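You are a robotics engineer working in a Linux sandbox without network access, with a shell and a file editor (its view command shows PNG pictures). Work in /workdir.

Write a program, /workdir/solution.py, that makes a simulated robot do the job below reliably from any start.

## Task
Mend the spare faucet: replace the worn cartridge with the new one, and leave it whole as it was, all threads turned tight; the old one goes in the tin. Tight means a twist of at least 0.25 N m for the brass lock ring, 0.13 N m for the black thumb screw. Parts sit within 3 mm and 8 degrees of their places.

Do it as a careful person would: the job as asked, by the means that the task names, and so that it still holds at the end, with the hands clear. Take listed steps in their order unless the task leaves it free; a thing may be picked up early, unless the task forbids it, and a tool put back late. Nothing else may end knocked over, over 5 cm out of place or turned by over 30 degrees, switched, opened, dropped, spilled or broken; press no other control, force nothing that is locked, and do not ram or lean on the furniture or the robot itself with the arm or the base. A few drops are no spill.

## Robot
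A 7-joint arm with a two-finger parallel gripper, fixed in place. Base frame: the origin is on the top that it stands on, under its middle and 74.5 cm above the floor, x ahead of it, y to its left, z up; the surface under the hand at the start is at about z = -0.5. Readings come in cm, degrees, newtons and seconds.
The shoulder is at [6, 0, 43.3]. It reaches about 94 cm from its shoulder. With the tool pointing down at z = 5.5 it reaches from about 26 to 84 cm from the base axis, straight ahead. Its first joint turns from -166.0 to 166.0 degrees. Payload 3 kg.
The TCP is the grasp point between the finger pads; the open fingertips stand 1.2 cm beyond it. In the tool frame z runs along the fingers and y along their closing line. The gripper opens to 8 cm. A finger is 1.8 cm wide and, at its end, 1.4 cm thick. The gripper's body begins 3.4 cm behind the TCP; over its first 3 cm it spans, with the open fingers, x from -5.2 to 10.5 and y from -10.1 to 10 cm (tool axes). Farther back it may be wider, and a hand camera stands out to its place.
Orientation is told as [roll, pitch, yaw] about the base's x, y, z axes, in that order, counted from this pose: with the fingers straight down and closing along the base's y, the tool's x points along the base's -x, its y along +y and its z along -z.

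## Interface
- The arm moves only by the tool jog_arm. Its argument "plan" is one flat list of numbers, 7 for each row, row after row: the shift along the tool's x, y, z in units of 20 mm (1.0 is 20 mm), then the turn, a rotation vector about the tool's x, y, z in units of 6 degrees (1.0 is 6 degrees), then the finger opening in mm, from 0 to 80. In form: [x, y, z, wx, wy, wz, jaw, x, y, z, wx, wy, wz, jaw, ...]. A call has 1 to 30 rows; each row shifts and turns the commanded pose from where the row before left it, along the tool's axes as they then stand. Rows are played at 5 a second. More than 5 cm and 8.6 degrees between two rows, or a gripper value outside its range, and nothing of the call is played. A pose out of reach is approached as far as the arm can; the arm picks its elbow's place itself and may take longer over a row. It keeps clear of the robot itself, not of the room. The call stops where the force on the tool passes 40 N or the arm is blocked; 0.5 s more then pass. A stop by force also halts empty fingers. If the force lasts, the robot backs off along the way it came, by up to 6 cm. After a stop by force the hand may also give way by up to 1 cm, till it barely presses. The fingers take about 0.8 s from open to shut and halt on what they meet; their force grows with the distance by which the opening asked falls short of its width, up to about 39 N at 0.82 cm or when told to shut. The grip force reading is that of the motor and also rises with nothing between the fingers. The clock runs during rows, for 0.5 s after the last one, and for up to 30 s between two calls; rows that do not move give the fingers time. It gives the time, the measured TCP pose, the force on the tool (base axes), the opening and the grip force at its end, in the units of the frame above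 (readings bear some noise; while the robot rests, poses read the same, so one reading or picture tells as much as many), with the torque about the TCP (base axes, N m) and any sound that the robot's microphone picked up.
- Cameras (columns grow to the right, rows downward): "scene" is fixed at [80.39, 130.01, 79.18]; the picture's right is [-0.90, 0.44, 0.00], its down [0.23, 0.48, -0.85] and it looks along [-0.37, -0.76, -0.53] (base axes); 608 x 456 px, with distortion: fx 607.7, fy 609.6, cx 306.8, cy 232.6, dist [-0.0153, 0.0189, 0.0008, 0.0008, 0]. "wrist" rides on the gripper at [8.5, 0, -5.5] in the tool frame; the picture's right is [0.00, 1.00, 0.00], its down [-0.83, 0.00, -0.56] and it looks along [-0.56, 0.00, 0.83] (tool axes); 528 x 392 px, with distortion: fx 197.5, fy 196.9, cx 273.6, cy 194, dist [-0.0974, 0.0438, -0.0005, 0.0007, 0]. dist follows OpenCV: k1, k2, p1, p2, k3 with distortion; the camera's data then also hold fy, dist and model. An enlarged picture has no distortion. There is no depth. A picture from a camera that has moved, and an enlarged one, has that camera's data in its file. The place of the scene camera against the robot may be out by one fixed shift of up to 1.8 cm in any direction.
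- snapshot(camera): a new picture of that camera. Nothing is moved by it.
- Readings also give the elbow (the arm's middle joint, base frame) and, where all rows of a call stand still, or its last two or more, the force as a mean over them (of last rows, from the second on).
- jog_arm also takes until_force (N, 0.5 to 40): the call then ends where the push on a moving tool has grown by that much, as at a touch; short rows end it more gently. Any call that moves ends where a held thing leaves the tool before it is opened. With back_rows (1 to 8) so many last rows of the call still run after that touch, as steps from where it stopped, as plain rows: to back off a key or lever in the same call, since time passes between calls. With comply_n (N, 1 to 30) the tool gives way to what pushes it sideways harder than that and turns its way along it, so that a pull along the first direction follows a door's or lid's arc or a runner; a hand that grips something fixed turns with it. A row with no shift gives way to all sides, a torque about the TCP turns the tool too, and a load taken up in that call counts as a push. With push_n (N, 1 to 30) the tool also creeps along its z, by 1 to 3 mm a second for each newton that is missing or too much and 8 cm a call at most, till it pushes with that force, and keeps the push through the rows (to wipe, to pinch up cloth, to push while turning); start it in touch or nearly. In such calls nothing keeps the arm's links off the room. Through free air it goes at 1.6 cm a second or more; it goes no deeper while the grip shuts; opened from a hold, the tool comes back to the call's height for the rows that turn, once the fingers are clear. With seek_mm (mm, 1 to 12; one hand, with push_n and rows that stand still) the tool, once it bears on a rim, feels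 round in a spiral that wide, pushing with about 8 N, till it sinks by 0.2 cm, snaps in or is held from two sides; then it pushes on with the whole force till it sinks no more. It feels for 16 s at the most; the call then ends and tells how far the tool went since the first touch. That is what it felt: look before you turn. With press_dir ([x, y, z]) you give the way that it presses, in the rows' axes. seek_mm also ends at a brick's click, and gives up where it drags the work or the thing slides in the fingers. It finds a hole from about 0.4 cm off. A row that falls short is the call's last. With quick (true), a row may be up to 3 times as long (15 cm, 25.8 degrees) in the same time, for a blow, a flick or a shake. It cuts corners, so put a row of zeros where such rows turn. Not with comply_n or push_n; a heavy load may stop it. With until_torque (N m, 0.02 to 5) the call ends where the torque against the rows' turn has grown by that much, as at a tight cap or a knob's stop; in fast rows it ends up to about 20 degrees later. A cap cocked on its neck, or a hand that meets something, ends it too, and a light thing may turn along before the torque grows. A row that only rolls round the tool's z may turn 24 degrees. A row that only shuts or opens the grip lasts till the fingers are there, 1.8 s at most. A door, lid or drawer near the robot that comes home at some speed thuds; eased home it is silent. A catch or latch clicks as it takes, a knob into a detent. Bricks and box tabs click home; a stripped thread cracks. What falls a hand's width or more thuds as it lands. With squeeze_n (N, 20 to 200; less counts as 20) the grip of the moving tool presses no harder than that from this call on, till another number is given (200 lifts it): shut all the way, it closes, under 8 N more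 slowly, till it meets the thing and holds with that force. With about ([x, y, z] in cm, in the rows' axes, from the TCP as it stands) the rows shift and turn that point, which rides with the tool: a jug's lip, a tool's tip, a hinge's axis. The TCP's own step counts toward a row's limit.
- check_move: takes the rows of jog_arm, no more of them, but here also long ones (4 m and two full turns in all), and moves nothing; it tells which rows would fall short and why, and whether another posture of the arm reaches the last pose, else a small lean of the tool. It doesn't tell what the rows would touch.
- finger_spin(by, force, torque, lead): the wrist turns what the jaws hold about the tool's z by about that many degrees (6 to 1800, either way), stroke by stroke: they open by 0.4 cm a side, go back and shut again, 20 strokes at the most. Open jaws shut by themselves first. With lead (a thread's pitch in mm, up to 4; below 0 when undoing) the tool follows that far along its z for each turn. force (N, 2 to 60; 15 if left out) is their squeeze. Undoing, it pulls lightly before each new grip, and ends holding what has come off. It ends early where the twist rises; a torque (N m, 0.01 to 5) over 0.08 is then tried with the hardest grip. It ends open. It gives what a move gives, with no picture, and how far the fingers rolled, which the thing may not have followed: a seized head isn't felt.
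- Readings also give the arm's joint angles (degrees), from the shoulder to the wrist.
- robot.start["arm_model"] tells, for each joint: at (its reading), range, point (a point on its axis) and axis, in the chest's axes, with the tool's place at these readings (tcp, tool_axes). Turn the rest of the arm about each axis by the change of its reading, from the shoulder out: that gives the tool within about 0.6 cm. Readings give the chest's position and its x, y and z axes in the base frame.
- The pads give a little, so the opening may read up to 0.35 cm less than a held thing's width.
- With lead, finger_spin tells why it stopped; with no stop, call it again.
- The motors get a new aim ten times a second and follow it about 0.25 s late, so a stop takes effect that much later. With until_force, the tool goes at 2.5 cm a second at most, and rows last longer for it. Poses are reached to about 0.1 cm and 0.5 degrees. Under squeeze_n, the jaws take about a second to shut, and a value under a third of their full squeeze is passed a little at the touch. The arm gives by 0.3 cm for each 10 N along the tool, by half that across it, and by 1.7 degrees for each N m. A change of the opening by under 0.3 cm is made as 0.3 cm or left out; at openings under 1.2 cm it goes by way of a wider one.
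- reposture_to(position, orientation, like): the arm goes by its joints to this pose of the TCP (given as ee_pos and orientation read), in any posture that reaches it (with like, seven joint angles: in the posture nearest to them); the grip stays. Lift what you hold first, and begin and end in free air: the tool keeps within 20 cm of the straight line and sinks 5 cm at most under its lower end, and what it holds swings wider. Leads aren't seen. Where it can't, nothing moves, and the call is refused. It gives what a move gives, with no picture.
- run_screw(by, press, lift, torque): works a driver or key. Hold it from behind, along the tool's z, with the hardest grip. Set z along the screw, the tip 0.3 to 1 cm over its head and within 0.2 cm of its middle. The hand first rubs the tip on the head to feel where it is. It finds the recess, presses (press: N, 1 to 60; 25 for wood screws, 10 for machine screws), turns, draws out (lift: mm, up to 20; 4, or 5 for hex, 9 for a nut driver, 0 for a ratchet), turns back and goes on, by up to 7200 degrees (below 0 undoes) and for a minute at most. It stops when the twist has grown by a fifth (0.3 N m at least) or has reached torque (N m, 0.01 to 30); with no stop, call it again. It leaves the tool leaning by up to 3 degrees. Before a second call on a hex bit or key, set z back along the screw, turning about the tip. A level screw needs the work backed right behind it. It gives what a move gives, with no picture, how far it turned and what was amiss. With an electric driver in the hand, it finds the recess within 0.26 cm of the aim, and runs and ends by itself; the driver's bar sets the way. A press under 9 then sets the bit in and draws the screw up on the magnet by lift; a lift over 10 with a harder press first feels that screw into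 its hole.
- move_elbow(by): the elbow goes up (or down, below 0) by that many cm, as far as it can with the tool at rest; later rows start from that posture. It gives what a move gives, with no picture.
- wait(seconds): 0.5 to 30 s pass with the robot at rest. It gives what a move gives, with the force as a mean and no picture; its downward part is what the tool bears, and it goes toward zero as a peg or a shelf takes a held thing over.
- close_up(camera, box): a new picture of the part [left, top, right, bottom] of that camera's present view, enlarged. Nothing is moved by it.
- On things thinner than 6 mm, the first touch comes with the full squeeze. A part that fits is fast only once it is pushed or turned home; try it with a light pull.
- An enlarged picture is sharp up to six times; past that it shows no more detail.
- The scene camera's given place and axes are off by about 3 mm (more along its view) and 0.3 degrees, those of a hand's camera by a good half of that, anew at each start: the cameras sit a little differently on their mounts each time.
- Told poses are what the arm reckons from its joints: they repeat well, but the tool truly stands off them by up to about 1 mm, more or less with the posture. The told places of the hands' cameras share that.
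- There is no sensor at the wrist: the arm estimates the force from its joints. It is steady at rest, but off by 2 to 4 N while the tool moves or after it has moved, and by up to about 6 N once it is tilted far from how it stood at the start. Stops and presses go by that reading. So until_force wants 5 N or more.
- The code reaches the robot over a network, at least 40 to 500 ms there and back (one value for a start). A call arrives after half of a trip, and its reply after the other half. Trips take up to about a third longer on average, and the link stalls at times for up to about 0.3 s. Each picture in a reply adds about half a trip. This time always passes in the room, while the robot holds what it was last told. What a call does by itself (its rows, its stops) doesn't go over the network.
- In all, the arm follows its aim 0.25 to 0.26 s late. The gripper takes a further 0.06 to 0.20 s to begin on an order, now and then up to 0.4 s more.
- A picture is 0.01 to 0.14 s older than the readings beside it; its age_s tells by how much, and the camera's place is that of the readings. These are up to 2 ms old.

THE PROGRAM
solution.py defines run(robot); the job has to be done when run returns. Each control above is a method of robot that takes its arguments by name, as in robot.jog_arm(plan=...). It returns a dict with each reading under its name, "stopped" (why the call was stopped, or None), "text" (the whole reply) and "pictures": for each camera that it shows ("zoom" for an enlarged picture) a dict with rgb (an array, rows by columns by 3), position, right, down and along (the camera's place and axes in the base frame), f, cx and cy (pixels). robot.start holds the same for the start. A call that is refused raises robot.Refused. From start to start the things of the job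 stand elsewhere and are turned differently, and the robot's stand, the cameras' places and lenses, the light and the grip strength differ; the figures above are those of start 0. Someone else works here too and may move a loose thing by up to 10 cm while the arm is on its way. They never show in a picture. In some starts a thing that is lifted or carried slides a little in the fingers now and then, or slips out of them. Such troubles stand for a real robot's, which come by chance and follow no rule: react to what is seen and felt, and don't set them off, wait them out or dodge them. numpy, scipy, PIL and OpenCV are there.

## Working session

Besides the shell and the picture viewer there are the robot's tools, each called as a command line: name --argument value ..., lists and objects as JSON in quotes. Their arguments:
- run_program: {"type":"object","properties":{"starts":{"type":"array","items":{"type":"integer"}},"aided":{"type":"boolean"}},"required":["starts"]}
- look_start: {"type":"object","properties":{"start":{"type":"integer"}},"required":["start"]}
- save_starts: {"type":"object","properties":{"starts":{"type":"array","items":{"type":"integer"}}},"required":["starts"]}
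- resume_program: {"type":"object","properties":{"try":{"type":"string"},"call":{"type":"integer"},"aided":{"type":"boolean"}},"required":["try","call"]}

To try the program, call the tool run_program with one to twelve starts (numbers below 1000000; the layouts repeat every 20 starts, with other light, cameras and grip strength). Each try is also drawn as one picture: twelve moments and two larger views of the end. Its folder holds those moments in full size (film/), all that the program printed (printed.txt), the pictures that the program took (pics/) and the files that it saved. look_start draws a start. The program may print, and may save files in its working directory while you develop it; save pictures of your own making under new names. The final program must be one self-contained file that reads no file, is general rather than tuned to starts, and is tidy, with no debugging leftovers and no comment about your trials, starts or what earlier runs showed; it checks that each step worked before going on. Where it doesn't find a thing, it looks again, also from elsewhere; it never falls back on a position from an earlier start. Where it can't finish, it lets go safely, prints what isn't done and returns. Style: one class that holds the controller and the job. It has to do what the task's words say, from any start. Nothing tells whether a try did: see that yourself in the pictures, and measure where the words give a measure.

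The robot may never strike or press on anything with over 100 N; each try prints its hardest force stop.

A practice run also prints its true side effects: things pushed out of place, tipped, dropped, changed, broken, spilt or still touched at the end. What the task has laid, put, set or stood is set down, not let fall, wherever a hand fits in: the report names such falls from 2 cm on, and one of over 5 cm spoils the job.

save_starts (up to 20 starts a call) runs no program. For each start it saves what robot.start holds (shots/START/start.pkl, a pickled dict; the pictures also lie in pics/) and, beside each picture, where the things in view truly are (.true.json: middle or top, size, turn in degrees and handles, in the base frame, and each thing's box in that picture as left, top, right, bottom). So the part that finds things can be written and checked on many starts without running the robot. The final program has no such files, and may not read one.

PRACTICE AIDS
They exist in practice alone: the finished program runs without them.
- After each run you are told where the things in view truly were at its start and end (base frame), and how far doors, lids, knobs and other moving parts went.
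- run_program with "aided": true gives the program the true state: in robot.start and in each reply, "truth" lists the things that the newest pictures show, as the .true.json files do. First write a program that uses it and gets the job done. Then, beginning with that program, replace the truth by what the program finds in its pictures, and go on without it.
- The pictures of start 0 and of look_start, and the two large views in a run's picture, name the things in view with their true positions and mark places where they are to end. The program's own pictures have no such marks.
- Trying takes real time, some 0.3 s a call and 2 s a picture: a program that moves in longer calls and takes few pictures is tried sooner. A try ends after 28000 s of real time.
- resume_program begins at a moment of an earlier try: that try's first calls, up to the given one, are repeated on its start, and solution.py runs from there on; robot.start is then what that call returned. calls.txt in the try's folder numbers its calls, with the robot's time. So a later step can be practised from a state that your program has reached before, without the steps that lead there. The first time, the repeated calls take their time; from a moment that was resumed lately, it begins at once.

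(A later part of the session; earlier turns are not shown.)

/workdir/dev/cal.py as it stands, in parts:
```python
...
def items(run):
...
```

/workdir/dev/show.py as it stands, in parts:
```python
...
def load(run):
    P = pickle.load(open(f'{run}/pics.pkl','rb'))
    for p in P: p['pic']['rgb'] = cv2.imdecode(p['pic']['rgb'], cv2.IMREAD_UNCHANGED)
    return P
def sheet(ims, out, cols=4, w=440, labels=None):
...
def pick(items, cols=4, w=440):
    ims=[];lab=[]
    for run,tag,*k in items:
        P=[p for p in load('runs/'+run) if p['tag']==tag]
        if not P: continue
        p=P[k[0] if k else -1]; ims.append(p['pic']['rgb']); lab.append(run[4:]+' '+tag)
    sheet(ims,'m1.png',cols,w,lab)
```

```bash
cd /workdir && cat dev/v2.py
```

```text
import numpy as np, cv2, pickle
from scipy.spatial.transform import Rotation as Rot

UP = np.array([0.0, 0.0, 1.0])
def shift(x=0.0, y=0.0, z=0.0):
    T = np.eye(4); T[:3, 3] = x, y, z; return T
def turn(x=0.0, y=0.0, z=0.0):
    T = np.eye(4); T[:3, :3] = Rot.from_rotvec([x, y, z], degrees=True).as_matrix(); return T
inv = np.linalg.inv
FINGERS_DOWN = turn(y=180)
def apply(T, P): return P @ np.swapaxes(T[..., :3, :3], -1, -2) + T[..., None, :3, 3]
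def wrap(a, period=360.0): return (a + period / 2) % period - period / 2
def heading(T): return np.degrees(np.arctan2(T[1, 0] - T[0, 1], T[0, 0] + T[1, 1]))
def rotvec(T): return Rot.from_matrix(T[:3, :3]).as_rotvec(degrees=True)
def rod(z0, z1, r0, r1=None, bore=0.0): return ('rod', np.array([z0, z1, r0, r1 or r0, bore]))
def box(x0, x1, y0, y1, z0, z1): return ('box', np.array([x0, x1, y0, y1, z0, z1], float))
CART = [rod(0.25, 4.1, 1.65), rod(4.1, 5.35, 1.15), box(-.48, .48, -.48, .48, 5.35, 7.1)]
SHAPES = {
    'body': [box(-5.3, 5.4, -5.8, 5.8, 0, 0.8), rod(0.8, 8.88, 2.6), rod(8.88, 10.0, 1.95), box(2, 11.55, -1.3, 1.3, 4.0, 7.2)],
    'worn': CART, 'new': CART,
    'ring': [rod(0, 1.72, 2.25, bore=1.25)],
    'dome': [rod(0, 1.8, 2.6), rod(1.8, 2.8, 2.6, 1.6)],
    'lever': [rod(0, 2.0, 1.83), box(1.5, 8.35, -1, 1, 1.3, 2.7)],
    'screw': [rod(0, 1.3, 0.2), rod(1.3, 2.4, 1.03)],
    'tin': [box(-4.8, 4.8, -6, 6, 0, 2.8)],
}
SEAT = {'worn': 6.2, 'new': 6.2, 'ring': 9.05, 'dome': 8.88, 'lever': 11.85, 'screw': 12.5}
TIPS = {'worn': 5.5, 'new': 5.5, 'ring': 0.33, 'dome': 0.5, 'lever': 0.45, 'screw': 1.5}
STAND = [box(-21, 14.7, -14.7, 21.2, -2, 10.2), box(-10, 15, -10, 10, 10, 52)]
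SHOULDER = np.array([6.0, 0.0, 43.3])

def distance(shape, P):
    best = np.full(P.shape[:-1], np.inf)
    for kind, d in shape:
        if kind == 'box':
            gaps = np.maximum(d[0::2] - P, P - d[1::2])
        else:
            rho, z = np.hypot(P[..., 0], P[..., 1]), P[..., 2]
            side = rho - np.interp(z, d[:2], d[2:4])
            if d[4]: side = np.maximum(side, d[4] - rho)
            gaps = np.stack([side, np.maximum(d[0] - z, z - d[1])], -1)
        best = np.minimum(best, np.linalg.norm(np.maximum(gaps, 0), axis=-1) + np.minimum(gaps.max(-1), 0))
    return best
def skin(shape, step=1.6):
    out = []
    for kind, d in shape:
        if kind == 'box':
            g = np.stack(np.meshgrid(*[np.linspace(a, b, int((b - a) / step) + 2) for a, b in d.reshape(3, 2)]), -1).reshape(-1, 3)
            out.append(g[distance([(kind, d)], g) > -1e-6])
        else:
            a = np.linspace(0, 2 * np.pi, 12, endpoint=False)
            out += [np.c_[r * np.cos(a), r * np.sin(a), z + 0 * a] for z, r in zip(d[:2], d[2:4])]
    return np.vstack(out)
def hand_shape(width):
    w = width / 2
    return [box(-5.2, 4, -10.2, 10.2, -11, -3.4), box(4, 11, -2.8, 2.8, -10, -3.4),
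            box(-.9, .9, w, w + 1.4, -1, 1.2), box(-.9, .9, -w - 1.4, -w, -1, 1.2),
            box(-1, 1, w + .6, w + 3, -3.4, -1), box(-1, 1, -w - 3, -w - .6, -3.4, -1)]
def mid_yaw(T): return np.degrees(np.arctan2(T[1, 3], T[0, 3] - SHOULDER[0])) + 45
def wrist_turn(T): return wrap(heading(T @ FINGERS_DOWN) - mid_yaw(T))
def between(A, B, step, angle):
    ya, yb = (mid_yaw(T) + wrist_turn(T) for T in (A, B))
    la, lb = turn(z=-ya) @ A, turn(z=-yb) @ B
    lean = rotvec(inv(la) @ lb); way = B[:3, 3] - A[:3, 3]
    n = max(1, int(np.ceil(max(np.linalg.norm(way) / step, (np.linalg.norm(lean) + abs(yb - ya)) / angle))))
    out = []
    for f in np.arange(1, n + 1) / n:
        T = turn(z=ya + f * (yb - ya)) @ la @ turn(*(f * lean)); T[:3, 3] = A[:3, 3] + f * way; out.append(T)
    return out
def stretch(T):
    flange = T[:3, 3] - 20.7 * T[:3, 2] - SHOULDER
    along = flange @ T[:3, 2]
    return np.hypot(np.linalg.norm(flange - along * T[:3, 2]) - 8.8, along)
class Trouble(Exception): pass
class Lost(Exception): pass

class Job:
    def __init__(self, robot):
        self.robot = robot; self.T = {}; self.pics = []; self.cams = {}
        self.held = None; self.at = {}
        self.read(robot.start); self.aim = self.tool.copy(); self.jaw = 80.0
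        self.cams = dict(robot.start['pictures'])
        c = self.cams['wrist']; C = np.eye(4); C[:3] = np.c_[c['right'], c['down'], c['along'], c['position']]
        self.mount = inv(self.tool) @ C
    def read(self, reply):
        if 'ee_pos' in reply:
            self.state = reply
            self.tool = np.eye(4); self.tool[:3, :3] = Rot.from_euler('xyz', reply['orientation'], degrees=True).as_matrix()
            self.tool = shift(*reply['ee_pos']) @ self.tool @ FINGERS_DOWN
        if reply.get('heard'): self.log('heard', reply['heard'])
        for t in reply.get('truth') or []:
            n = NAMES.get(t['name'])
            if not n: continue
            c = np.array(t.get('centre', t.get('top'))); t['c'] = c; t['rel'] = apply(inv(self.tool), c[None])[0]
            o = self.T.get(n)
            carried = self.held == n or (n == 'screw' and self.held == 'lever')
            if o is not None:
                if carried and n != 'screw' and (np.linalg.norm(o['rel'] - t['rel']) > 0.19 or abs(o['tilt'] - t['tilt']) > 2): self.log('!! SLID', n, o['rel'].round(2), t['rel'].round(2), o['tilt'], t['tilt'], 'at', c, 'tool', self.tool[:3, 3])
                if not carried and np.linalg.norm(o['c'] - c) > 0.7: self.log('!! MOVED', n, o['c'], c, o['yaw'], t['yaw'], t.get('tilt'), 'tool', self.tool[:3, 3])
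            self.T[n] = t
        return reply
    def log(self, *a):
        if a[0] not in ('grip', 'stroke') or a[1] not in ('screw', 'ring', 1, 2, 3, 4): print(f"{self.state['clock']:.0f}", *a)
    def play(self, poses, **options):
        for i in range(0, len(poses), 30):
            chunk = poses[i:i + 30]; plan = []
            for A, B in zip([self.aim] + chunk, chunk):
                D = inv(A) @ B
                plan += [*(D[:3, 3] / 2), *(rotvec(D) / 6), self.jaw]
            reply = self.read(self.robot.jog_arm(plan=[round(float(v), 5) for v in plan], **options))
            short = 'out of reach' in reply['text']
            if reply['stopped'] or short:
                if "row's line" in reply['text']:
                    way = chunk[-1][:3, 3] - self.aim[:3, 3]
                    f = (self.tool[:3, 3] - self.aim[:3, 3]) @ way / max(way @ way, 1e-9)
                    self.aim = shift(*(f * way)) @ self.aim
                else:
                    self.log('!! STOP', reply['stopped'], [v for k, v in reply.items() if k.startswith('out of')])
                    self.aim = self.tool.copy()
                    if 'left the tool' in (reply['stopped'] or ''): raise Lost()
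                return False
            self.aim = chunk[-1]
        return True
    def go(self, goal, speed=10.0, **options):
        return self.play(between(self.aim, goal, speed / 5, 8.0), **options)
    def rise(self, dz, speed=2.0, force=None):
        return self.go(shift(z=dz) @ self.aim, speed, **({'until_force': force} if force else {}))
    def fingers(self, width, squeeze=None):
        self.jaw = float(np.clip(width * 10, 0, 80))
        self.play([self.aim], **({'squeeze_n': squeeze} if squeeze else {}))
        return self.state['width']
    def shape(self, name): return [(k, d * self.scale) for k, d in SHAPES[name]]
    def clearance(self, poses, width=None, ignore=()):
        P = skin(hand_shape(self.state['width'] if width is None else width))
        if self.held: P = np.vstack([P, apply(self.in_hand, skin(self.shape(self.held)))])
        P = apply(np.array(poses), P)
        gap = distance(STAND, P)
        B = apply(inv(self.board), P)
        gap = np.minimum(gap, 3 * ((B[..., 0] + 9.7) * 0.91 + B[..., 2] * 0.41))
        for name, T in self.at.items():
            if name != self.held and name not in ignore:
                gap = np.minimum(gap, distance(self.shape(name), apply(inv(T), P)))
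        return gap.min(-1)
    def reachable(self, stops):
        poses = [self.aim]
        for T in stops: poses += between(poses[-1], T, 30, 60)
        plan = []
        for A, B in zip(poses, poses[1:]):
            D = inv(A) @ B; plan += [*(D[:3, 3] / 2), *(rotvec(D) / 6), self.jaw]
        r = self.robot.check_move(plan=[float(v) for v in plan])
        if 'fall short' in r['text']: self.log('check', r['text'][:200])
        return 'fall short' not in r['text']
    def route(self, goal, then=()):
        ends = self.clearance([self.aim, goal]); tried = 0
        low = max(self.aim[2, 3], goal[2, 3])
        for height in [low, *np.arange(np.ceil(low) + 1, 30, 2.0)]:
            stops = []
            for T in (self.aim, goal):
                T = shift(z=height - T[2, 3]) @ T
                out = T[:2, 3] - SHOULDER[:2]; r = np.linalg.norm(out)
                stops.append(shift(*(out / r * (np.clip(r, np.interp(height, [7, 12, 17], [25, 29, 31]), 78) - r))) @ T)
            stops.append(goal)
            legs = [self.clearance(between(A, B, 1.5, 8)).min() for A, B in zip([self.aim] + stops, stops)]
            if legs[1] < min(2.0, *ends) - 0.2 or legs[0] < min(1.0, ends[0] - 0.2) or legs[2] < min(1.0, ends[1] - 0.2): continue
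            if self.reachable(stops + list(then)): return stops
            tried += 1
            if tried > 1: break
    def follow(self, stops):
        poses = [self.aim]
        for T in stops:
            if not np.allclose(T, poses[-1], atol=1e-3): poses += between(poses[-1], T, 2.5, 8.0) + [T]
        if not self.play(poses[1:]): raise Trouble('stopped on the way')
        D = inv(self.aim) @ self.tool
        self.aim = self.aim @ shift(*(0.2 * D[:3, 3])) @ turn(*(0.2 * rotvec(D)))
    def travel(self, goal):
        stops = self.route(goal)
        if not stops: raise Trouble('no route')
        self.follow(stops)
    # ---- perception stand-ins
    def picture(self, tag, P=None, rad=4.0, camera='wrist'):
        c = self.cams[camera]; H, W = c['rgb'].shape[:2]
        if P is None:
            pic = self.read(self.robot.snapshot(camera=camera))['pictures'][camera]
        else:
            C = self.tool @ self.mount
            if camera == 'scene': C = np.eye(4); C[:3] = np.c_[c['right'], c['down'], c['along'], c['position']]
            q = apply(inv(C), np.array([P]))[0]; x, y = q[:2] / q[2]; r2 = x * x + y * y; g = 1 + c['dist'][0] * r2 + c['dist'][1] * r2 * r2
            u, v = c['f'] * x * g + c['cx'], c['fy'] * y * g + c['cy']; h = rad * c['f'] / q[2]; w = h * W / H
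            b = np.clip([u - w, v - h, u + w, v + h], 0, [W, H, W, H])
            if b[2] - b[0] < 10 or b[3] - b[1] < 10: return
            pic = self.read(self.robot.close_up(camera=camera, box=[int(round(a)) for a in b]))['pictures']['zoom']
        d = dict(pic); d['rgb'] = cv2.imencode('.png', pic['rgb'])[1]
        self.pics.append(dict(tag=tag, pic=d, camera=camera, tool=self.tool.copy(), truth=pickle.loads(pickle.dumps(self.T)), at={k: v.copy() for k, v in self.at.items()}, held=self.held, in_hand=self.held and self.in_hand.copy(), width=self.state['width']))
    def true_pose(self, n):
        t = self.T[n]; T = shift(*t['c'][:2], self.floor) @ turn(z=t['yaw'] - 90)
        return T @ shift({'body': -3.13, 'lever': -3.27}.get(n, 0) * self.scale)
    def seat(self, name): return self.at['body'] @ shift(z=SEAT[name] * self.scale)
    def survey(self):
        self.floor = self.T['new' if 'new' in self.T else 'body']['foot_top_z'][0]
        self.scale = (self.T['dome']['foot_top_z'][1] - self.floor) / 11.68
        self.at['body'] = self.true_pose('dome'); self.board = self.at['body'].copy(); self.felt = []
        for n in ('worn', 'ring', 'dome', 'lever', 'screw'): self.at[n] = self.seat(n)
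        B = self.board
        self.follow([B @ shift(6, 0, 30) @ turn(z=-180) @ FINGERS_DOWN]); self.picture('over'); self.picture('over', camera='scene')
        self.follow([B @ shift(6, 0, 30) @ turn(z=90) @ FINGERS_DOWN]); self.picture('over')
        for n in ('new', 'tin'): self.at[n] = self.true_pose(n)
        for yaw in (-180, -120, -60, 0, 50):
            self.travel(B @ shift(z=20) @ turn(z=yaw) @ FINGERS_DOWN); self.picture('body', B[:3, 3] + 5 * UP, 8.5)
        self.picture('top', B[:3, 3] + 13 * UP, 4)
    def check_body(self):
        T = self.true_pose('body')
        if np.linalg.norm(T[:2, 3] - self.at['body'][:2, 3]) > 0.3:
            self.log('!! body moved'); D = T @ inv(self.at['body']); self.felt = []
            for n in self.at:
                if n != 'body' and np.linalg.norm(self.at[n][:2, 3] - self.at['body'][:2, 3]) < 1: self.at[n] = D @ self.at[n]
            self.at['body'] = T
            return True
    def grasp_pose(self, name, yaw, lean=0.0):
        return shift(z=TIPS[name] * self.scale + 0.9 * abs(np.sin(np.radians(lean))) + 1.2 * np.cos(np.radians(lean))) @ turn(z=yaw) @ turn(y=lean) @ FINGERS_DOWN
    def width_of(self, name): return {'screw': 2.05, 'lever': 3.66, 'dome': 5.2, 'ring': 4.5, 'worn': 0.96, 'new': 0.96}[name] * self.scale
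    def approach(self, name):
        T = self.at[name]; opening = min(8, self.width_of(name) + 2)
        yaws = {'lever': (0, 180), 'worn': range(0, 360, 90), 'new': range(0, 360, 90)}.get(name, range(0, 360, 20))
        options = [(lean, T @ self.grasp_pose(name, yaw, lean)) for yaw in yaws for lean in (0, 12, -12, 25, -25)]
        gaps = self.clearance([G for _, G in options], opening, ignore=[n for n in self.at if np.linalg.norm(self.at[n][:2, 3] - T[:2, 3]) < 1])
        cost = [abs(lean) / 5 + (wrist_turn(G) / 70) ** 2 + 3 * max(0, 2 - gap) for (lean, G), gap in zip(options, gaps)]
        self.fingers(opening)
        for i in np.argsort(cost):
            G = options[i][1]
            if gaps[i] < 0.5 or abs(wrist_turn(G)) > 150: continue
            for up in (4.0, 2.5):
                stops = self.route(shift(z=up + (1.5 if name in ('ring', 'dome') else 0)) @ G, [G])
                if stops:
                    self.log('approach', name, 'lean', options[i][0], 'wrist', round(wrist_turn(G)), 'gap', gaps[i].round(1), 'up', up)
                    self.follow(stops); return G
        raise Trouble('cannot reach ' + name)
    def close_on(self, name, G, squeeze=200):
        if not self.go(G, 2.5, until_force=8): raise Trouble('blocked above ' + name)
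        w = self.fingers(0, squeeze)
        self.log('grip', name, w, self.state['grip_force'], self.state['contact_force'], 'err', (inv(G) @ self.tool)[:3, 3].round(2))
        if abs(w - self.width_of(name)) > 0.3: raise Trouble('bad grip')
    def take(self, name):
        for _ in range(3):
            G = self.approach(name); self.picture('before ' + name, self.at[name][:3, 3] + UP * (1.4 if name not in ('new', 'worn') else 4.5), 4.0 if name != 'lever' else 6)
            if self.at[name][2, 3] > self.floor + 3:
                if not self.check_body(): break
            else:
                T = self.true_pose(name)
                if self.T[name]['tilt'] > 5: raise Trouble('tilted')
                if np.linalg.norm(T[:2, 3] - self.at[name][:2, 3]) < 0.25: break
                self.at[name] = T
        self.close_on(name, G)
        self.hold(name)
    def hold(self, name):
        self.held = name; self.in_hand = inv(self.tool) @ self.at[name]; self.in_hand[1, 3] = 0
        self.picture('gripped ' + name, self.at[name][:3, 3] + UP * (1.4 if name not in ('new', 'worn') else 4.5), 4)
    def pull_off(self, name):
        if name == 'lever':
            self.at.pop('screw', 0)
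            ok = self.rise(0.8, 0.5, 14); self.log('lever lift', ok, self.state['contact_force'])
            if not ok: raise Trouble('lever stuck')
        top = self.floor + (10.0 if name == 'worn' else 13.3) * self.scale + 1.2
        if name == 'worn':
            self.rise(1.5, 1.5, 35); self.log('worn pull', self.state['contact_force'], self.T['body']['foot_top_z'])
        if not self.rise(top - (self.aim @ self.in_hand)[2, 3], 1.5, 35): raise Trouble('stuck ' + name)
    def set_down(self, name, spots, floor):
        options = [S @ inv(self.in_hand) for S in spots]
        keep = [i for i, G in enumerate(options) if abs(wrist_turn(G)) < 100 and 33 < np.linalg.norm(G[:2, 3] - SHOULDER[:2]) < (77.5 if name == 'worn' else 68)]
        spots = [spots[i] for i in keep]; options = [options[i] for i in keep]
        gaps = self.clearance(options, min(8, self.width_of(name) + 2), ignore=['tin'] if name == 'worn' else [])
        home = self.at['tin' if name == 'worn' else 'body']
        cost = [(wrist_turn(G) / 90) ** 2 + 3 * max(0, 4 - gap) + np.linalg.norm(S[:2, 3] - home[:2, 3]) / (1 if name == 'worn' else 12) for S, G, gap in zip(spots, options, gaps)]
        for i in np.argsort(cost)[:8]:
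            stops = self.route(shift(z=3.5 if name == 'worn' else 1.5) @ options[i], [shift(z=-0.5) @ options[i]])
            if stops: break
        else: raise Trouble('nowhere to put ' + name)
        self.log('park', name, (inv(self.board) @ spots[i])[:2, 3].round(1), 'gap', gaps[i].round(1), 'wrist', round(wrist_turn(options[i])))
        self.follow(stops)
        self.picture('carried ' + name, (self.tool @ self.in_hand)[:3, 3] + UP * (1.4 if name != 'worn' else 2), 4 if name != 'worn' else 8)
        if name == 'worn' and np.linalg.norm(self.true_pose('tin')[:2, 3] - self.at['tin'][:2, 3]) > 0.5:
            self.at['tin'] = self.true_pose('tin'); return self.bin()
        self.go(shift(z=0.6) @ options[i], 2.5, until_force=6)
        if self.rise(-1.5, 0.8, 6): raise Trouble('no floor')
        self.at[name] = self.tool @ self.in_hand; self.held = None
        self.log('set down', name, (self.at[name][2, 3] - self.floor).round(2))
        self.fingers(self.width_of(name) + 2); self.rise(5, 8)
        self.picture('placed ' + name, self.at[name][:3, 3] + UP * 1.4, 6 if name in ('lever', 'worn') else 4)
    def park(self, name):
        spots = [self.board @ shift(x, y) @ turn(z=a) for x in np.arange(-4, 15.1, 2.7) for y in np.arange(-24, 24.1, 3) for a in range(0, 360, 30) if abs(y) > 8]
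        if name == 'lever': spots = [S for S in spots if -6 < (inv(self.board) @ S @ shift(8))[0, 3] < 17]
        self.set_down(name, spots, self.floor)
    def bin(self):
        self.set_down('worn', [self.at['tin'] @ shift(x, y, 0.4) @ turn(z=a) for x in (-1, 0, 1) for y in (-2.3, -1, 0, 1, 2.3) for a in range(0, 360, 30)], self.floor)
    def axis_pose(self, z, wrist):
        T = shift(*self.at['body'][:2, 3], z)
        return T @ turn(z=mid_yaw(T) + wrist) @ FINGERS_DOWN
    def feel(self):
        n = self.tool[:2, 1]; self.felt.append((n, n @ self.tool[:2, 3]))
        A = np.array([f[0] for f in self.felt]); b = np.array([f[1] for f in self.felt]); c = self.at['body'][:2, 3]
        d = np.linalg.solve(A.T @ A + 0.5 * np.eye(2), A.T @ (b - A @ c))
        for k in self.at:
            if k != 'body' and np.linalg.norm(self.at[k][:2, 3] - c) < 1: self.at[k] = shift(*d) @ self.at[k]
        self.at['body'] = shift(*d) @ self.at['body']
        return round(float(b[-1] - A[-1] @ c), 2)
    def roll(self, angle, rate=15, **options):
        n = int(np.ceil(abs(angle) / rate))
        return self.play([self.aim @ turn(z=angle * (i + 1) / n) for i in range(n)], **options)
    def undo(self, name, pitch):
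        z = (self.seat(name) @ self.grasp_pose(name, 0))[2, 3] + 0.05
        self.fingers(self.width_of(name) + 1.6)
        for _ in range(3):
            self.travel(self.axis_pose(z + 5, -110)); self.picture('before undo ' + name, self.seat(name)[:3, 3] + UP, 4)
            if not self.check_body(): break
        for k in range(14):
            self.close_on(name, self.axis_pose(z, -110), 200 if k == 0 else 20); e0 = self.feel()
            if k == 0: self.roll(-30, 5); self.roll(-60); self.feel(); self.roll(-130)
            else: self.roll(-220)
            e1 = self.feel(); z0 = self.tool[2, 3]; F = self.state['contact_force']
            z += pitch * 220 / 360
            off = self.rise(0.6, 0.5, 7)
            self.log('stroke', k, e0, e1, F, 'rose', round(self.tool[2, 3] - z0, 2), off, self.T[name]['foot_top_z'], self.T[name]['yaw'], self.state['joint angles'])
            if off: break
            self.fingers(self.width_of(name) + 1.6); self.roll(220, 22)
        else: raise Trouble('does not come off')
        self.at[name] = self.seat(name) @ shift(z=self.tool[2, 3] - (self.seat(name) @ self.grasp_pose(name, 0))[2, 3])
        if name == 'screw':
            self.rise(-0.5, 1); self.fingers(self.width_of(name) + 1.6); self.rise(3, 8)
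        else: self.hold(name)
    def lost(self, n):
        self.held = None; self.read(self.robot.wait(seconds=2))
        self.picture('lost ' + n); self.picture('lost ' + n, camera='scene'); self.picture('lost ' + n, self.T[n]['c'], 7)
        self.log('!! LOST', n, self.state['width'], self.T[n], self.T['screw']['c'], self.T['screw']['tilt'])
        if self.T[n]['tilt'] > 5: raise Trouble('fell over')
        self.at[n] = self.true_pose(n) @ shift(z=self.T[n]['foot_top_z'][0] - self.floor)
    def fit(self, name):
        for k in range(3):
            try: return self.fit1(name)
            except Lost: self.lost(name)
    def fit1(self, name):
        self.take(name); self.rise(1.5, 4)
        top = self.floor + (10.0 if name == 'new' else 13.3) * self.scale + 1.0
        for _ in range(3):
            S = self.seat(name)
            options = [S @ turn(z=a) @ inv(self.in_hand) for a in {'lever': [0], 'new': range(0, 360, 90)}.get(name, range(0, 360, 10))]
            G = min(options, key=lambda G: abs(wrist_turn(G) + 20))
            self.travel(shift(z=top - S[2, 3]) @ G)
            self.picture('above ' + name, S[:3, 3] * [1, 1, 0] + UP * (top + 0.5), 5.5)
            if not self.check_body(): break
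        self.go(shift(z=top - S[2, 3] - 0.3) @ G)
        self.go(shift(z=-0.6) @ G, 1.0, until_force=6)
        h = lambda: round(float(self.tool[2, 3] - G[2, 3]), 2)
        self.log('touch', name, h(), 'err', (inv(G) @ self.tool)[:2, 3].round(2), self.T[name]['foot_top_z'], self.T[name]['tilt'])
        if name in ('new', 'dome'):
            self.go(shift(z=-1.0) @ G, 0.8, until_force=28)
            self.log('pushed', name, h(), self.state['contact_force'], self.T[name]['foot_top_z'], 'want', S[2, 3].round(2))
        elif h() > 0.8:
            r = self.read(self.robot.jog_arm(plan=([0] * 6 + [self.jaw]) * 3, push_n=6, seek_mm=3)); self.aim = self.tool.copy()
            self.log('seek', h(), r.get('the tool went since the first touch'), r['stopped'])
            if h() > 0.8: raise Trouble('not on')
        self.at[name] = S; self.held = None
        self.go(shift(z=self.tool[2, 3] - self.aim[2, 3]) @ self.aim)
        self.fingers(self.width_of(name) + 1.6); self.rise(5.5, 8)
        self.picture('fitted ' + name, S[:3, 3] + UP * (1.4 if name != 'new' else 5), 4)
    def tighten(self, name, pitch, turns):
        z = (self.seat(name) @ self.grasp_pose(name, 0))[2, 3]; lift = turns * pitch
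        self.fingers(self.width_of(name) + 1.6); self.go(self.axis_pose(self.aim[2, 3], 110))
        for k in range(11):
            self.close_on(name, self.axis_pose(z + lift, 110), 20); self.feel()
            self.rise(-0.15); self.roll(200); lift = max(0, lift - pitch * 215 / 360)
            self.fingers(0, 200); M = []
            for i in range(8):
                if i == 3 and np.mean(M) < 0.12: break
                self.roll(3); M.append(self.state['moment'][2])
                if np.mean(M[-2:]) > 0.6: break
            self.log('tighten', k, M, round(np.mean(M), 2), self.T[name]['foot_top_z'], self.T[name]['yaw'], self.T['body']['yaw'])
            done = np.mean(M) > 0.2 if name == 'screw' else np.mean(M[-2:]) > 0.6
            if done and name == 'screw': self.roll(25, 5)
            m0 = self.state['moment'][2]; self.play([self.aim]); m1 = self.state['moment'][2]
            self.fingers(self.width_of(name) + 1.6); m2 = self.state['moment'][2]
            self.log('   twist', m0, m1, m2, round(m0 - m2, 2))
            if done or (name == 'screw' and m0 - m2 > 0.15): break
            self.go(self.axis_pose(z + lift + 0.1, wrist_turn(self.aim))); self.roll(wrist_turn(self.aim) - 110, 22)
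        self.rise(5, 8); self.picture('tight ' + name, self.seat(name)[:3, 3] + UP, 4)
    def run(self):
        self.survey()
        self.undo('screw', 0.07)
        for n in ('lever', 'dome', 'ring', 'worn'):
            for k in range(3):
                try:
                    if n == 'ring' and k == 0: self.undo('ring', 0.15)
                    else: self.take(n)
                    self.pull_off(n); self.bin() if n == 'worn' else self.park(n)
                    break
                except Lost: self.lost(n)
        self.travel(self.board @ shift(6, 0, 28) @ turn(z=-90) @ FINGERS_DOWN); self.picture('over2'); self.picture('over2', camera='scene')
        self.fit('new'); self.fit('ring'); self.tighten('ring', 0.15, 3.2); self.fit('dome'); self.fit('lever'); self.tighten('screw', 0.07, 4.3)
        self.log('DONE')
NAMES = {'new cartridge': 'new', 'worn cartridge': 'worn', 'tap lever': 'lever', 'chrome dome': 'dome', 'black thumb screw': 'screw', 'brass lock ring': 'ring', 'spare faucet': 'body', 'scrap': 'tin', 'tap parts board': 'board', 'tap leaflet': 'leaflet', 'tin': 'tinbox'}
def run(robot):
    j = Job(robot)
    try: j.run()
    except Trouble as e: j.log('TROUBLE', e); j.picture('trouble'); j.picture('trouble', camera='scene')
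    finally: pickle.dump(j.pics, open('pics.pkl', 'wb'))
    print('\n' * 3 + ' ' * 2500)
```

```bash
cd /workdir && cat dev/dims.py dev/cal.py dev/show.py; nproc; free -g
```

```text
from core import *
D0 = dict(px0=-5.3, px1=5.3, py=5.8, pz=0.8, fr=2.9, fz=1.2, br=2.6, bz=8.85, tr=1.95, tz=10.0, sx=11.5, sy=1.25, sz=6.3, srise=0.7, st=1.0,
          cr=1.65, c0=0.25, c1=1.5, c2=4.1, nr=1.15, nz=5.35, qw=0.48, qz=7.1, hr=0.23,
          rr=2.22, rz=1.72, rh=1.27, dr=2.6, dz=1.85, dr1=1.6, dz1=2.8, dh=1.27,
          lr=1.8, lz=2.0, hx=8.35, hy=1.0, hz=2.0, hrise=0.7, ht=0.6, mx=7.3, my=0.42, mw=0.27, kr=1.0, kz=2.4)
def shapes(D, s=1.0):
    d = SimpleNamespace(**D)
    def cart(a, b): return [rod(d.c0, d.c1, d.cr, side=a), rod(d.c1, d.c2, d.cr, side=b, cap=b), rod(d.c2, d.nz, d.nr, side=b, cap=b), box(-d.qw, d.qw, -d.qw, d.qw, d.nz, d.qz, side=BRASS), rod(d.qz - 0.2, d.qz, d.hr)]
    k = d.hrise / (d.hx - 1.5); mz = d.hz + k * (d.mx - d.mw - 1.5) + 0.01
    return dict(
        body=[box(d.px0, d.px1, -d.py, d.py, 0, d.pz, cap=BLACK), rod(d.pz, d.fz, d.fr), rod(d.fz, d.bz, d.br), rod(d.bz, d.tz, d.tr, side=BRASS), box(2.2, d.sx, -d.sy, d.sy, d.sz - d.st, d.sz, d.srise, cap=BARE)],
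        new=cart(BLUE, BARE), worn=cart(BRASS, BRASS),
        ring=[rod(0, d.rz, d.rr, side=BRASS, cap=BRASS), rod(1.3, d.rz, d.rh)],
        dome=[rod(0, d.dz, d.dr), rod(d.dz, d.dz1, d.dr, d.dr1, side=BARE), rod(2.3, d.dz1, d.dh)],
        lever=[rod(0, d.lz, d.lr, cap=BARE), box(1.5, d.hx, -d.hy, d.hy, d.hz - d.ht, d.hz, d.hrise, cap=BARE)] + [box(d.mx - d.mw, d.mx + d.mw, y - d.mw, y + d.mw, mz - 0.2, mz, 2 * d.mw * k, cap=c) for y, c in ((d.my, BLUE), (-d.my, RED))],
        screw=[rod(0, 1.3, 0.2), rod(1.3, d.kz, d.kr, side=BLACK, cap=BLACK)])
SEAT = {'body': 0, 'worn': 6.2, 'new': 6.2, 'ring': 9.05, 'dome': 8.88, 'lever': 11.85, 'screw': 12.5}
def moved(solids, pose):
    R = unit(pose[:3, :3]); out = []
    for s in solids:
        m = s.marks.copy(); m[:, :3] = apply(pose, m[:, :3]); m[:, 3:12] = (m[:, 3:12].reshape(-1, 3) @ R.T).reshape(-1, 9)
        n = s.normals @ R.T
        out.append(SimpleNamespace(normals=n, offsets=s.offsets * norm(pose[:3, 0]) + n @ pose[:3, 3], marks=m))
    return out
def stack(S, names, seat=SEAT): return [s for n in names for s in moved(S[n], shift(z=seat[n]))]
def scaled(s): return np.diag([s, s, s, 1.0])
def hand(width):
    w = width / 2
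    return [box(-3.2, 4, -10.2, 10.2, -11, -3.5), box(-.9, .9, w, w + 1.4, -1, 1.2), box(-.9, .9, -w - 1.4, -w, -1, 1.2), box(-1, 1, w + .6, w + 3, -3.4, -1), box(-1, 1, -w - 3, -w - .6, -3.4, -1)]
def draw(view, solids, seen, others=(), k=2, im=None):
    if im is None: im = cv2.resize(view.rgb, None, fx=k, fy=k, interpolation=cv2.INTER_CUBIC)
    m = visible(solids, seen, others); m = m[m[:, 12] <= OUTLINE]
    for p in project(view, apply(seen, m[:, :3])):
        if abs(p).max() < 2000: cv2.circle(im, tuple(int(v) for v in ((p + 0.5) * k - 0.5) * 16), 26, (255, 0, 255), -1, cv2.LINE_AA, 4)
    return im
import os; os.environ['OMP_NUM_THREADS']='1'; os.environ['OPENBLAS_NUM_THREADS']='1'
from dims import *; from show import *
import glob, re, pickle, sys
from multiprocessing import Pool
cv2.setNumThreads(1)
RUNS=[r for r in sorted(glob.glob('../runs/0[12][079]_start*')) if os.path.exists(r+'/pics.pkl') and 'grip dome' in open(r+'/printed.txt').read() and r[8:11]>='017']
def seats(D): return {**SEAT, 'ring':D['Sr'],'dome':D['Sd'],'lever':D['Sl'],'screw':D['Sk']}
def items(run):
    P=load(run); out=[]; T0=[p for p in P if p['tag']=='body'][0]['at']['body']; seen=set()
    s0=float(re.search(r'grip dome ([\d.]+)',open(run+'/printed.txt').read())[1])/5.14
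    for p in P:
        t=p['tag']; first=t not in seen; seen.add(t); w=t.split()
        if t in('body','top','before undo screw'): it=(['body','dome','lever','screw'],T0,'fixed')
        elif t=='before dome' and first: it=(['body','worn','dome'],T0,'near')
        elif t=='before undo ring': it=(['body','worn','ring'],T0,'near')
        elif t=='before worn': it=(['body','worn'],T0,'near')
        elif w[0] in('placed','before') and w[1] in SEAT and p['at'][w[1]][2,3]<T0[2,3]+3:
            T=p['at'][w[1]]; a=np.degrees(np.arctan2(T[1,0],T[0,0]))
            it=([w[1]],shift(*T[:2,3],T0[2,3]+(0.4 if w[1]=='worn' else 0))@turn(z=a),'board')
        elif w[0] in('gripped','carried','above'): it=([w[1]],p['tool']@p['in_hand'],'hand')
        else: continue
        out.append(SimpleNamespace(tag=t,view=study(p['pic']),names=it[0],T=it[1],mode=it[2],tool=p['tool'],width=p['width'],p=p))
    return out,s0,T0
SL={'fixed':[.03,.03,.03,.05,.05,.05],'near':[.1,.1,.03,.05,.05,1],'board':[.3,.3,.05,.3,.3,3],'hand':[.3,.1,.3,2,3,3]}
def model(S,D,names): return stack(S,names,seats(D)) if 'body' in names else S[names[0]]
def work(a):
    run,D,state,spread=a; I,s0,T0=items(run); keys=list(D); S=shapes(D)
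    Dk=[{**D,k:D[k]+1e-6} for k in keys]; Sk=[shapes(d) for d in Dk]; cache={}
    slack=np.array([1,1,.05,1e-3,1e-3,3,.003,.15,.15,.25,.2,.2,.2]+[v for i in I for v in SL[i.mode]])
    x=state if state is not None else np.zeros(len(slack))
    def place(i,g,l):
        B=shift(*g[:3]) @ i.T @ turn(*g[3:6]) if 'body' in i.names else shift(z=g[2]*(i.mode=='board'))@i.T
        return inv(i.view.camera@nudge(g[7:13]))@B@nudge(l)@scaled(s0+g[6])
    n=len(slack); H=np.zeros((n+len(keys),)*2); b=np.zeros(len(H)); H[:n,:n]=np.diag(slack**-2); b[:n]=-x/slack**2; sc=[]; poses=[]
    for k,i in enumerate(I):
        key=tuple(i.names)
        if key not in cache:
            M=model(S,D,i.names); M=[SimpleNamespace(**vars(m)) for m in M]; A=np.vstack([m.marks for m in M])[:,:3]; o=0
            for m in M: m.marks=np.c_[m.marks,o+np.arange(len(m.marks))]; o+=len(m.marks)
            dA=[np.vstack([m.marks for m in model(s,d,i.names)])[:,:3] for s,d in zip(Sk,Dk)]
            cache[key]=M,np.array([(d-A)*100 if d.shape==A.shape else 0*A for d in dA])
        M,dA=cache[key]; sl=slice(13+6*k,19+6*k); g=x[:13]
        oth=[(hand(i.width),inv(i.view.camera@nudge(g[7:13]))@i.tool)]
        if i.names==['lever']: oth.append((S['screw'],place(i,g,x[sl])@shift(z=.75)))
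        if i.mode in('board','hand'): x[sl]=refine([(i.view,M,lambda l:place(i,g,l),oth)],SL[i.mode],(8,6,5,4,3,spread))[0]; b[sl]=-x[sl]/slack[sl]**2
        l=x[sl]; seen=place(i,g,l); poses.append(seen); m=visible(M,seen,oth); px,ac,wi=trace(i.view,seen,m); e=wi&(m[:,12]<=OUTLINE); m,px,ac=m[e],px[e],ac[e]
        if len(m)<10: sc.append(0); continue
        off,w=nearest_edges(i.view,px,ac,spread); sc.append(w.mean())
        if w.mean()<0.3: continue
        z=np.r_[g,l]; mv=[project(i.view,apply(place(i,(z+d)[:13],(z+d)[13:]),m[:,:3])) for d in np.eye(19)*1e-4]
        mv+=list(project(i.view,apply(seen,m[:,:3]+dA[:,m[:,13].astype(int)])))
        q=np.sqrt(w)/spread/1.5; J=((mv-px)*ac).sum(-1).T*1e4*q[:,None]; idx=np.r_[0:13,sl,n:len(H)]
        H[np.ix_(idx,idx)]+=J.T@J; b[idx]+=J.T@(off*q)
    Hi=inv(H[:n,:n]); C=H[:n,n:]
    return x,Hi@b[:n],Hi@C,H[n:,n:]-C.T@Hi@C,b[n:]-C.T@Hi@b[:n],sc,poses,s0
if __name__=='__main__':
    D={**D0,'Sr':9.07,'Sd':8.88,'Sl':11.85,'Sk':12.5,'sz':5.7,'srise':0.6,'sx':11.45,'hz':1.85,'fr':2.8}; X=[None]*len(RUNS)
    sched=[5,4,4,3,3,2,2,2,1.5,1.5]
    if len(sys.argv)>1:
        old,X,_=pickle.load(open('cal.pkl','rb')); D.update({k:v for k,v in old.items() if k in D}); D.update(eval(sys.argv[1])); sched=[3,2,2,1.5,1.5,1.5]
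    with Pool(2) as pool:
        for it,spread in enumerate(sched):
            R=pool.map(work,[(r,D,x,spread) for r,x in zip(RUNS,X)])
            d=np.linalg.solve(sum(r[3] for r in R)+np.eye(len(D))/0.1**2,sum(r[4] for r in R))*(it>0 or len(sys.argv)>1)*1.3
            X=[r[0]+r[1]-r[2]@d for r in R]; D={k:v+e for (k,v),e in zip(D.items(),d)}
            print(spread,np.mean([np.mean(r[5]) for r in R]).round(3),abs(d).max().round(3),flush=True)
    print({k:round(float(v),3) for k,v in D.items()})
    for r,x,q in zip(RUNS,X,R): print(r[8:],round(q[7],3),x[[0,1,2,5,6,7,8,9,10,11,12]].round(3).tolist())
    pickle.dump((D,X,[r[5:] for r in R]),open('cal.pkl','wb'))
import sys, pickle, cv2, numpy as np
def load(run):
    P = pickle.load(open(f'{run}/pics.pkl','rb'))
    for p in P: p['pic']['rgb'] = cv2.imdecode(p['pic']['rgb'], cv2.IMREAD_UNCHANGED)
    return P
def sheet(ims, out, cols=4, w=440, labels=None):
    T=[]
    for i,im in enumerate(ims):
        h=int(w*392/528); t=cv2.resize(im,(w,h),interpolation=cv2.INTER_AREA).copy()
        if labels: cv2.putText(t,str(labels[i]),(4,16),cv2.FONT_HERSHEY_SIMPLEX,0.5,(255,255,0),1,cv2.LINE_AA)
        T.append(t)
    while len(T)%cols: T.append(np.zeros_like(T[0]))
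    M=np.vstack([np.hstack(T[i:i+cols]) for i in range(0,len(T),cols)])
    cv2.imwrite(out,M[...,::-1])
if __name__=='__main__':
    P=load(sys.argv[1])
    if len(sys.argv)==2:
        for i,p in enumerate(P): print(i,p['tag'],p['camera'],p['pic']['rgb'].shape, round(p['pic']['f']))
    else:
        idx=eval(sys.argv[2]); sheet([P[i]['pic']['rgb'] for i in idx],'m1.png',int(sys.argv[3]) if len(sys.argv)>3 else 4,int(sys.argv[4]) if len(sys.argv)>4 else 440,[f"{i} {P[i]['tag']}" for i in idx])
def pick(items, cols=4, w=440):
    ims=[];lab=[]
    for run,tag,*k in items:
        P=[p for p in load('runs/'+run) if p['tag']==tag]
        if not P: continue
        p=P[k[0] if k else -1]; ims.append(p['pic']['rgb']); lab.append(run[4:]+' '+tag)
    sheet(ims,'m1.png',cols,w,lab)
2
               total        used        free      shared  buff/cache   available
Mem:               3           0           3           0           0           3
Swap:              0           0           0
```

View /workdir/start0/pics/000_scene.png

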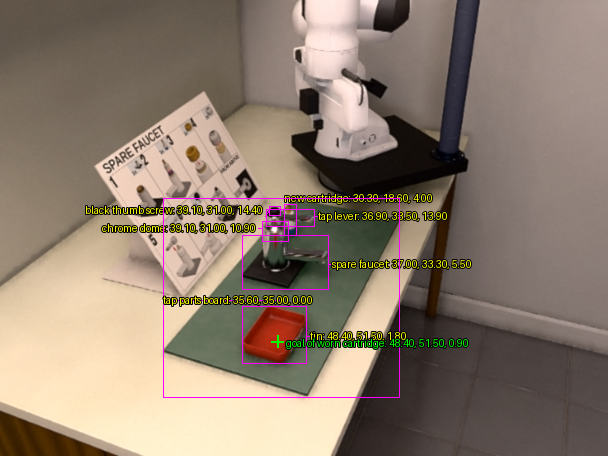

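```bash
cd /workdir && python3 -c "
import sys; sys.path.insert(0,'dev')
from show import *
import pickle
ims=[pickle.load(open(f'shots/{i}/start.pkl','rb'))['pictures']['wrist']['rgb'] for i in range(20)]
sheet(ims,'m1.png',5,380,list(range(20)))
pick([('020_start%d'%i,'over2',0) for i in (2,3,4,6,7,8,11,13,14,16,19)]+[('019_start5','over2',0)],4,480)
import shutil; shutil.copy('m1.png','m2.png')
sheet(ims,'m1.png',5,380,list(range(20)))
s=pickle.load(open('shots/0/start.pkl','rb')); print(s.keys()); print({k:v for k,v in s['pictures']['wrist'].items() if k!='rgb'}); print(s['arm_model'])
"; cat shots/0/pics/000_wrist.true.json | head -c 3000
```

```text
dict_keys(['stopped', 'text', 'clock', 'ee_pos', 'orientation', 'contact_force', 'moment', 'width', 'grip_force', 'joint angles', 'elbow', 'chest position', 'chest axes', 'pictures', 'arm_model'])
{'position': array([24.18, 42.08, 41.02]), 'right': array([2.6e-03, 1.0e+00, 1.0e-04]), 'down': array([ 0.8271, -0.0022,  0.562 ]), 'along': array([ 0.562 , -0.0014, -0.8271]), 'f': 197.5, 'cx': 273.6, 'cy': 194.0, 'fy': 196.9, 'dist': array([-0.0974,  0.0438, -0.0005,  0.0007,  0.    ]), 'model': 'radial', 'age_s': 0.023}
{'at': [57.08, -2.83, 0.54, 133.98, 0.0, 48.9, 57.72], 'range': [[-164.0, 164.0], [-99.0, 99.0], [-164.0, 164.0], [6.0, 174.0], [-164.0, 164.0], [-33.0, 179.0], [-209.0, 119.0]], 'point': [[6.0, 0.0, 0.0], [6.0, 0.0, 0.0], [5.15, -1.31, 31.56], [9.56, 5.65, 31.97], [27.96, 34.65, 12.92], [27.96, 34.65, 12.92], [32.67, 42.07, 2.21]], 'axis': [[0.0, 0.0, 1.0], [-0.8395, 0.5434, 0.0], [-0.0269, -0.0415, 0.9988], [-0.8446, 0.5354, -0.0005], [0.4035, 0.6359, -0.6579], [-0.8446, 0.5354, -0.0005], [0.0, -0.001, -1.0]], 'slides': [False, False, False, False, False, False, False], 'tcp': [32.67, 42.06, -7.79], 'tool_axes':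 [[-1.0, 0.0015, 0.0], [0.0015, 1.0, -0.001], [0.0, -0.001, -1.0]]}
{"time_s": 0.0, "things": [{"name": "new cartridge", "centre": [30.3, 18.6, 4.0], "size": [3.4, 3.4, 7.2], "yaw": -57.0, "tilt": 0, "foot_top_z": [0.4, 7.7], "box": [128, 94, 161, 117]}, {"name": "tap lever", "centre": [36.9, 33.5, 13.9], "size": [3.7, 10.4, 2.8], "yaw": -138.0, "tilt": 0, "foot_top_z": [12.5, 15.3], "box": [190, 138, 242, 187]}, {"name": "chrome dome", "centre": [39.1, 31.0, 10.9], "size": [5.3, 5.3, 2.8], "yaw": -138.0, "tilt": 0, "foot_top_z": [9.5, 12.3], "box": [192, 149, 225, 181]}, {"name": "black thumb screw", "centre": [39.1, 31.0, 14.4], "size": [2.2, 2.2, 2.5], "yaw": -138.0, "tilt": 0, "foot_top_z": [13.2, 15.6], "box": [192, 171, 207, 186]}, {"name": "scrap", "top": [48.4, 51.5, 0.9], "size": [10.9, 7.8], "yaw": -138.0}, {"name": "spare faucet", "centre": [37.0, 33.3, 5.5], "size": [11.8, 17.1, 10.2], "yaw": -138.0, "tilt": 0, "foot_top_z": [0.4, 10.6], "box": [183, 107, 262, 179]}, {"name": "tap parts board", "centre": [35.6, 35.0, 0.0], "size": [61.5, 28.7, 0.9], "yaw": -138.0, "tilt": 0, "foot_top_z": [-0.5, 0.4], "box": [31, -40, 369, 237]}, {"name": "tin", "centre": [48.4, 51.5, 1.8], "size": [11.6, 8.4, 2.7], "yaw": -138.0, "tilt": 0, "foot_top_z": [0.4, 3.1], "box": [285, 158, 340, 210]}]}
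```

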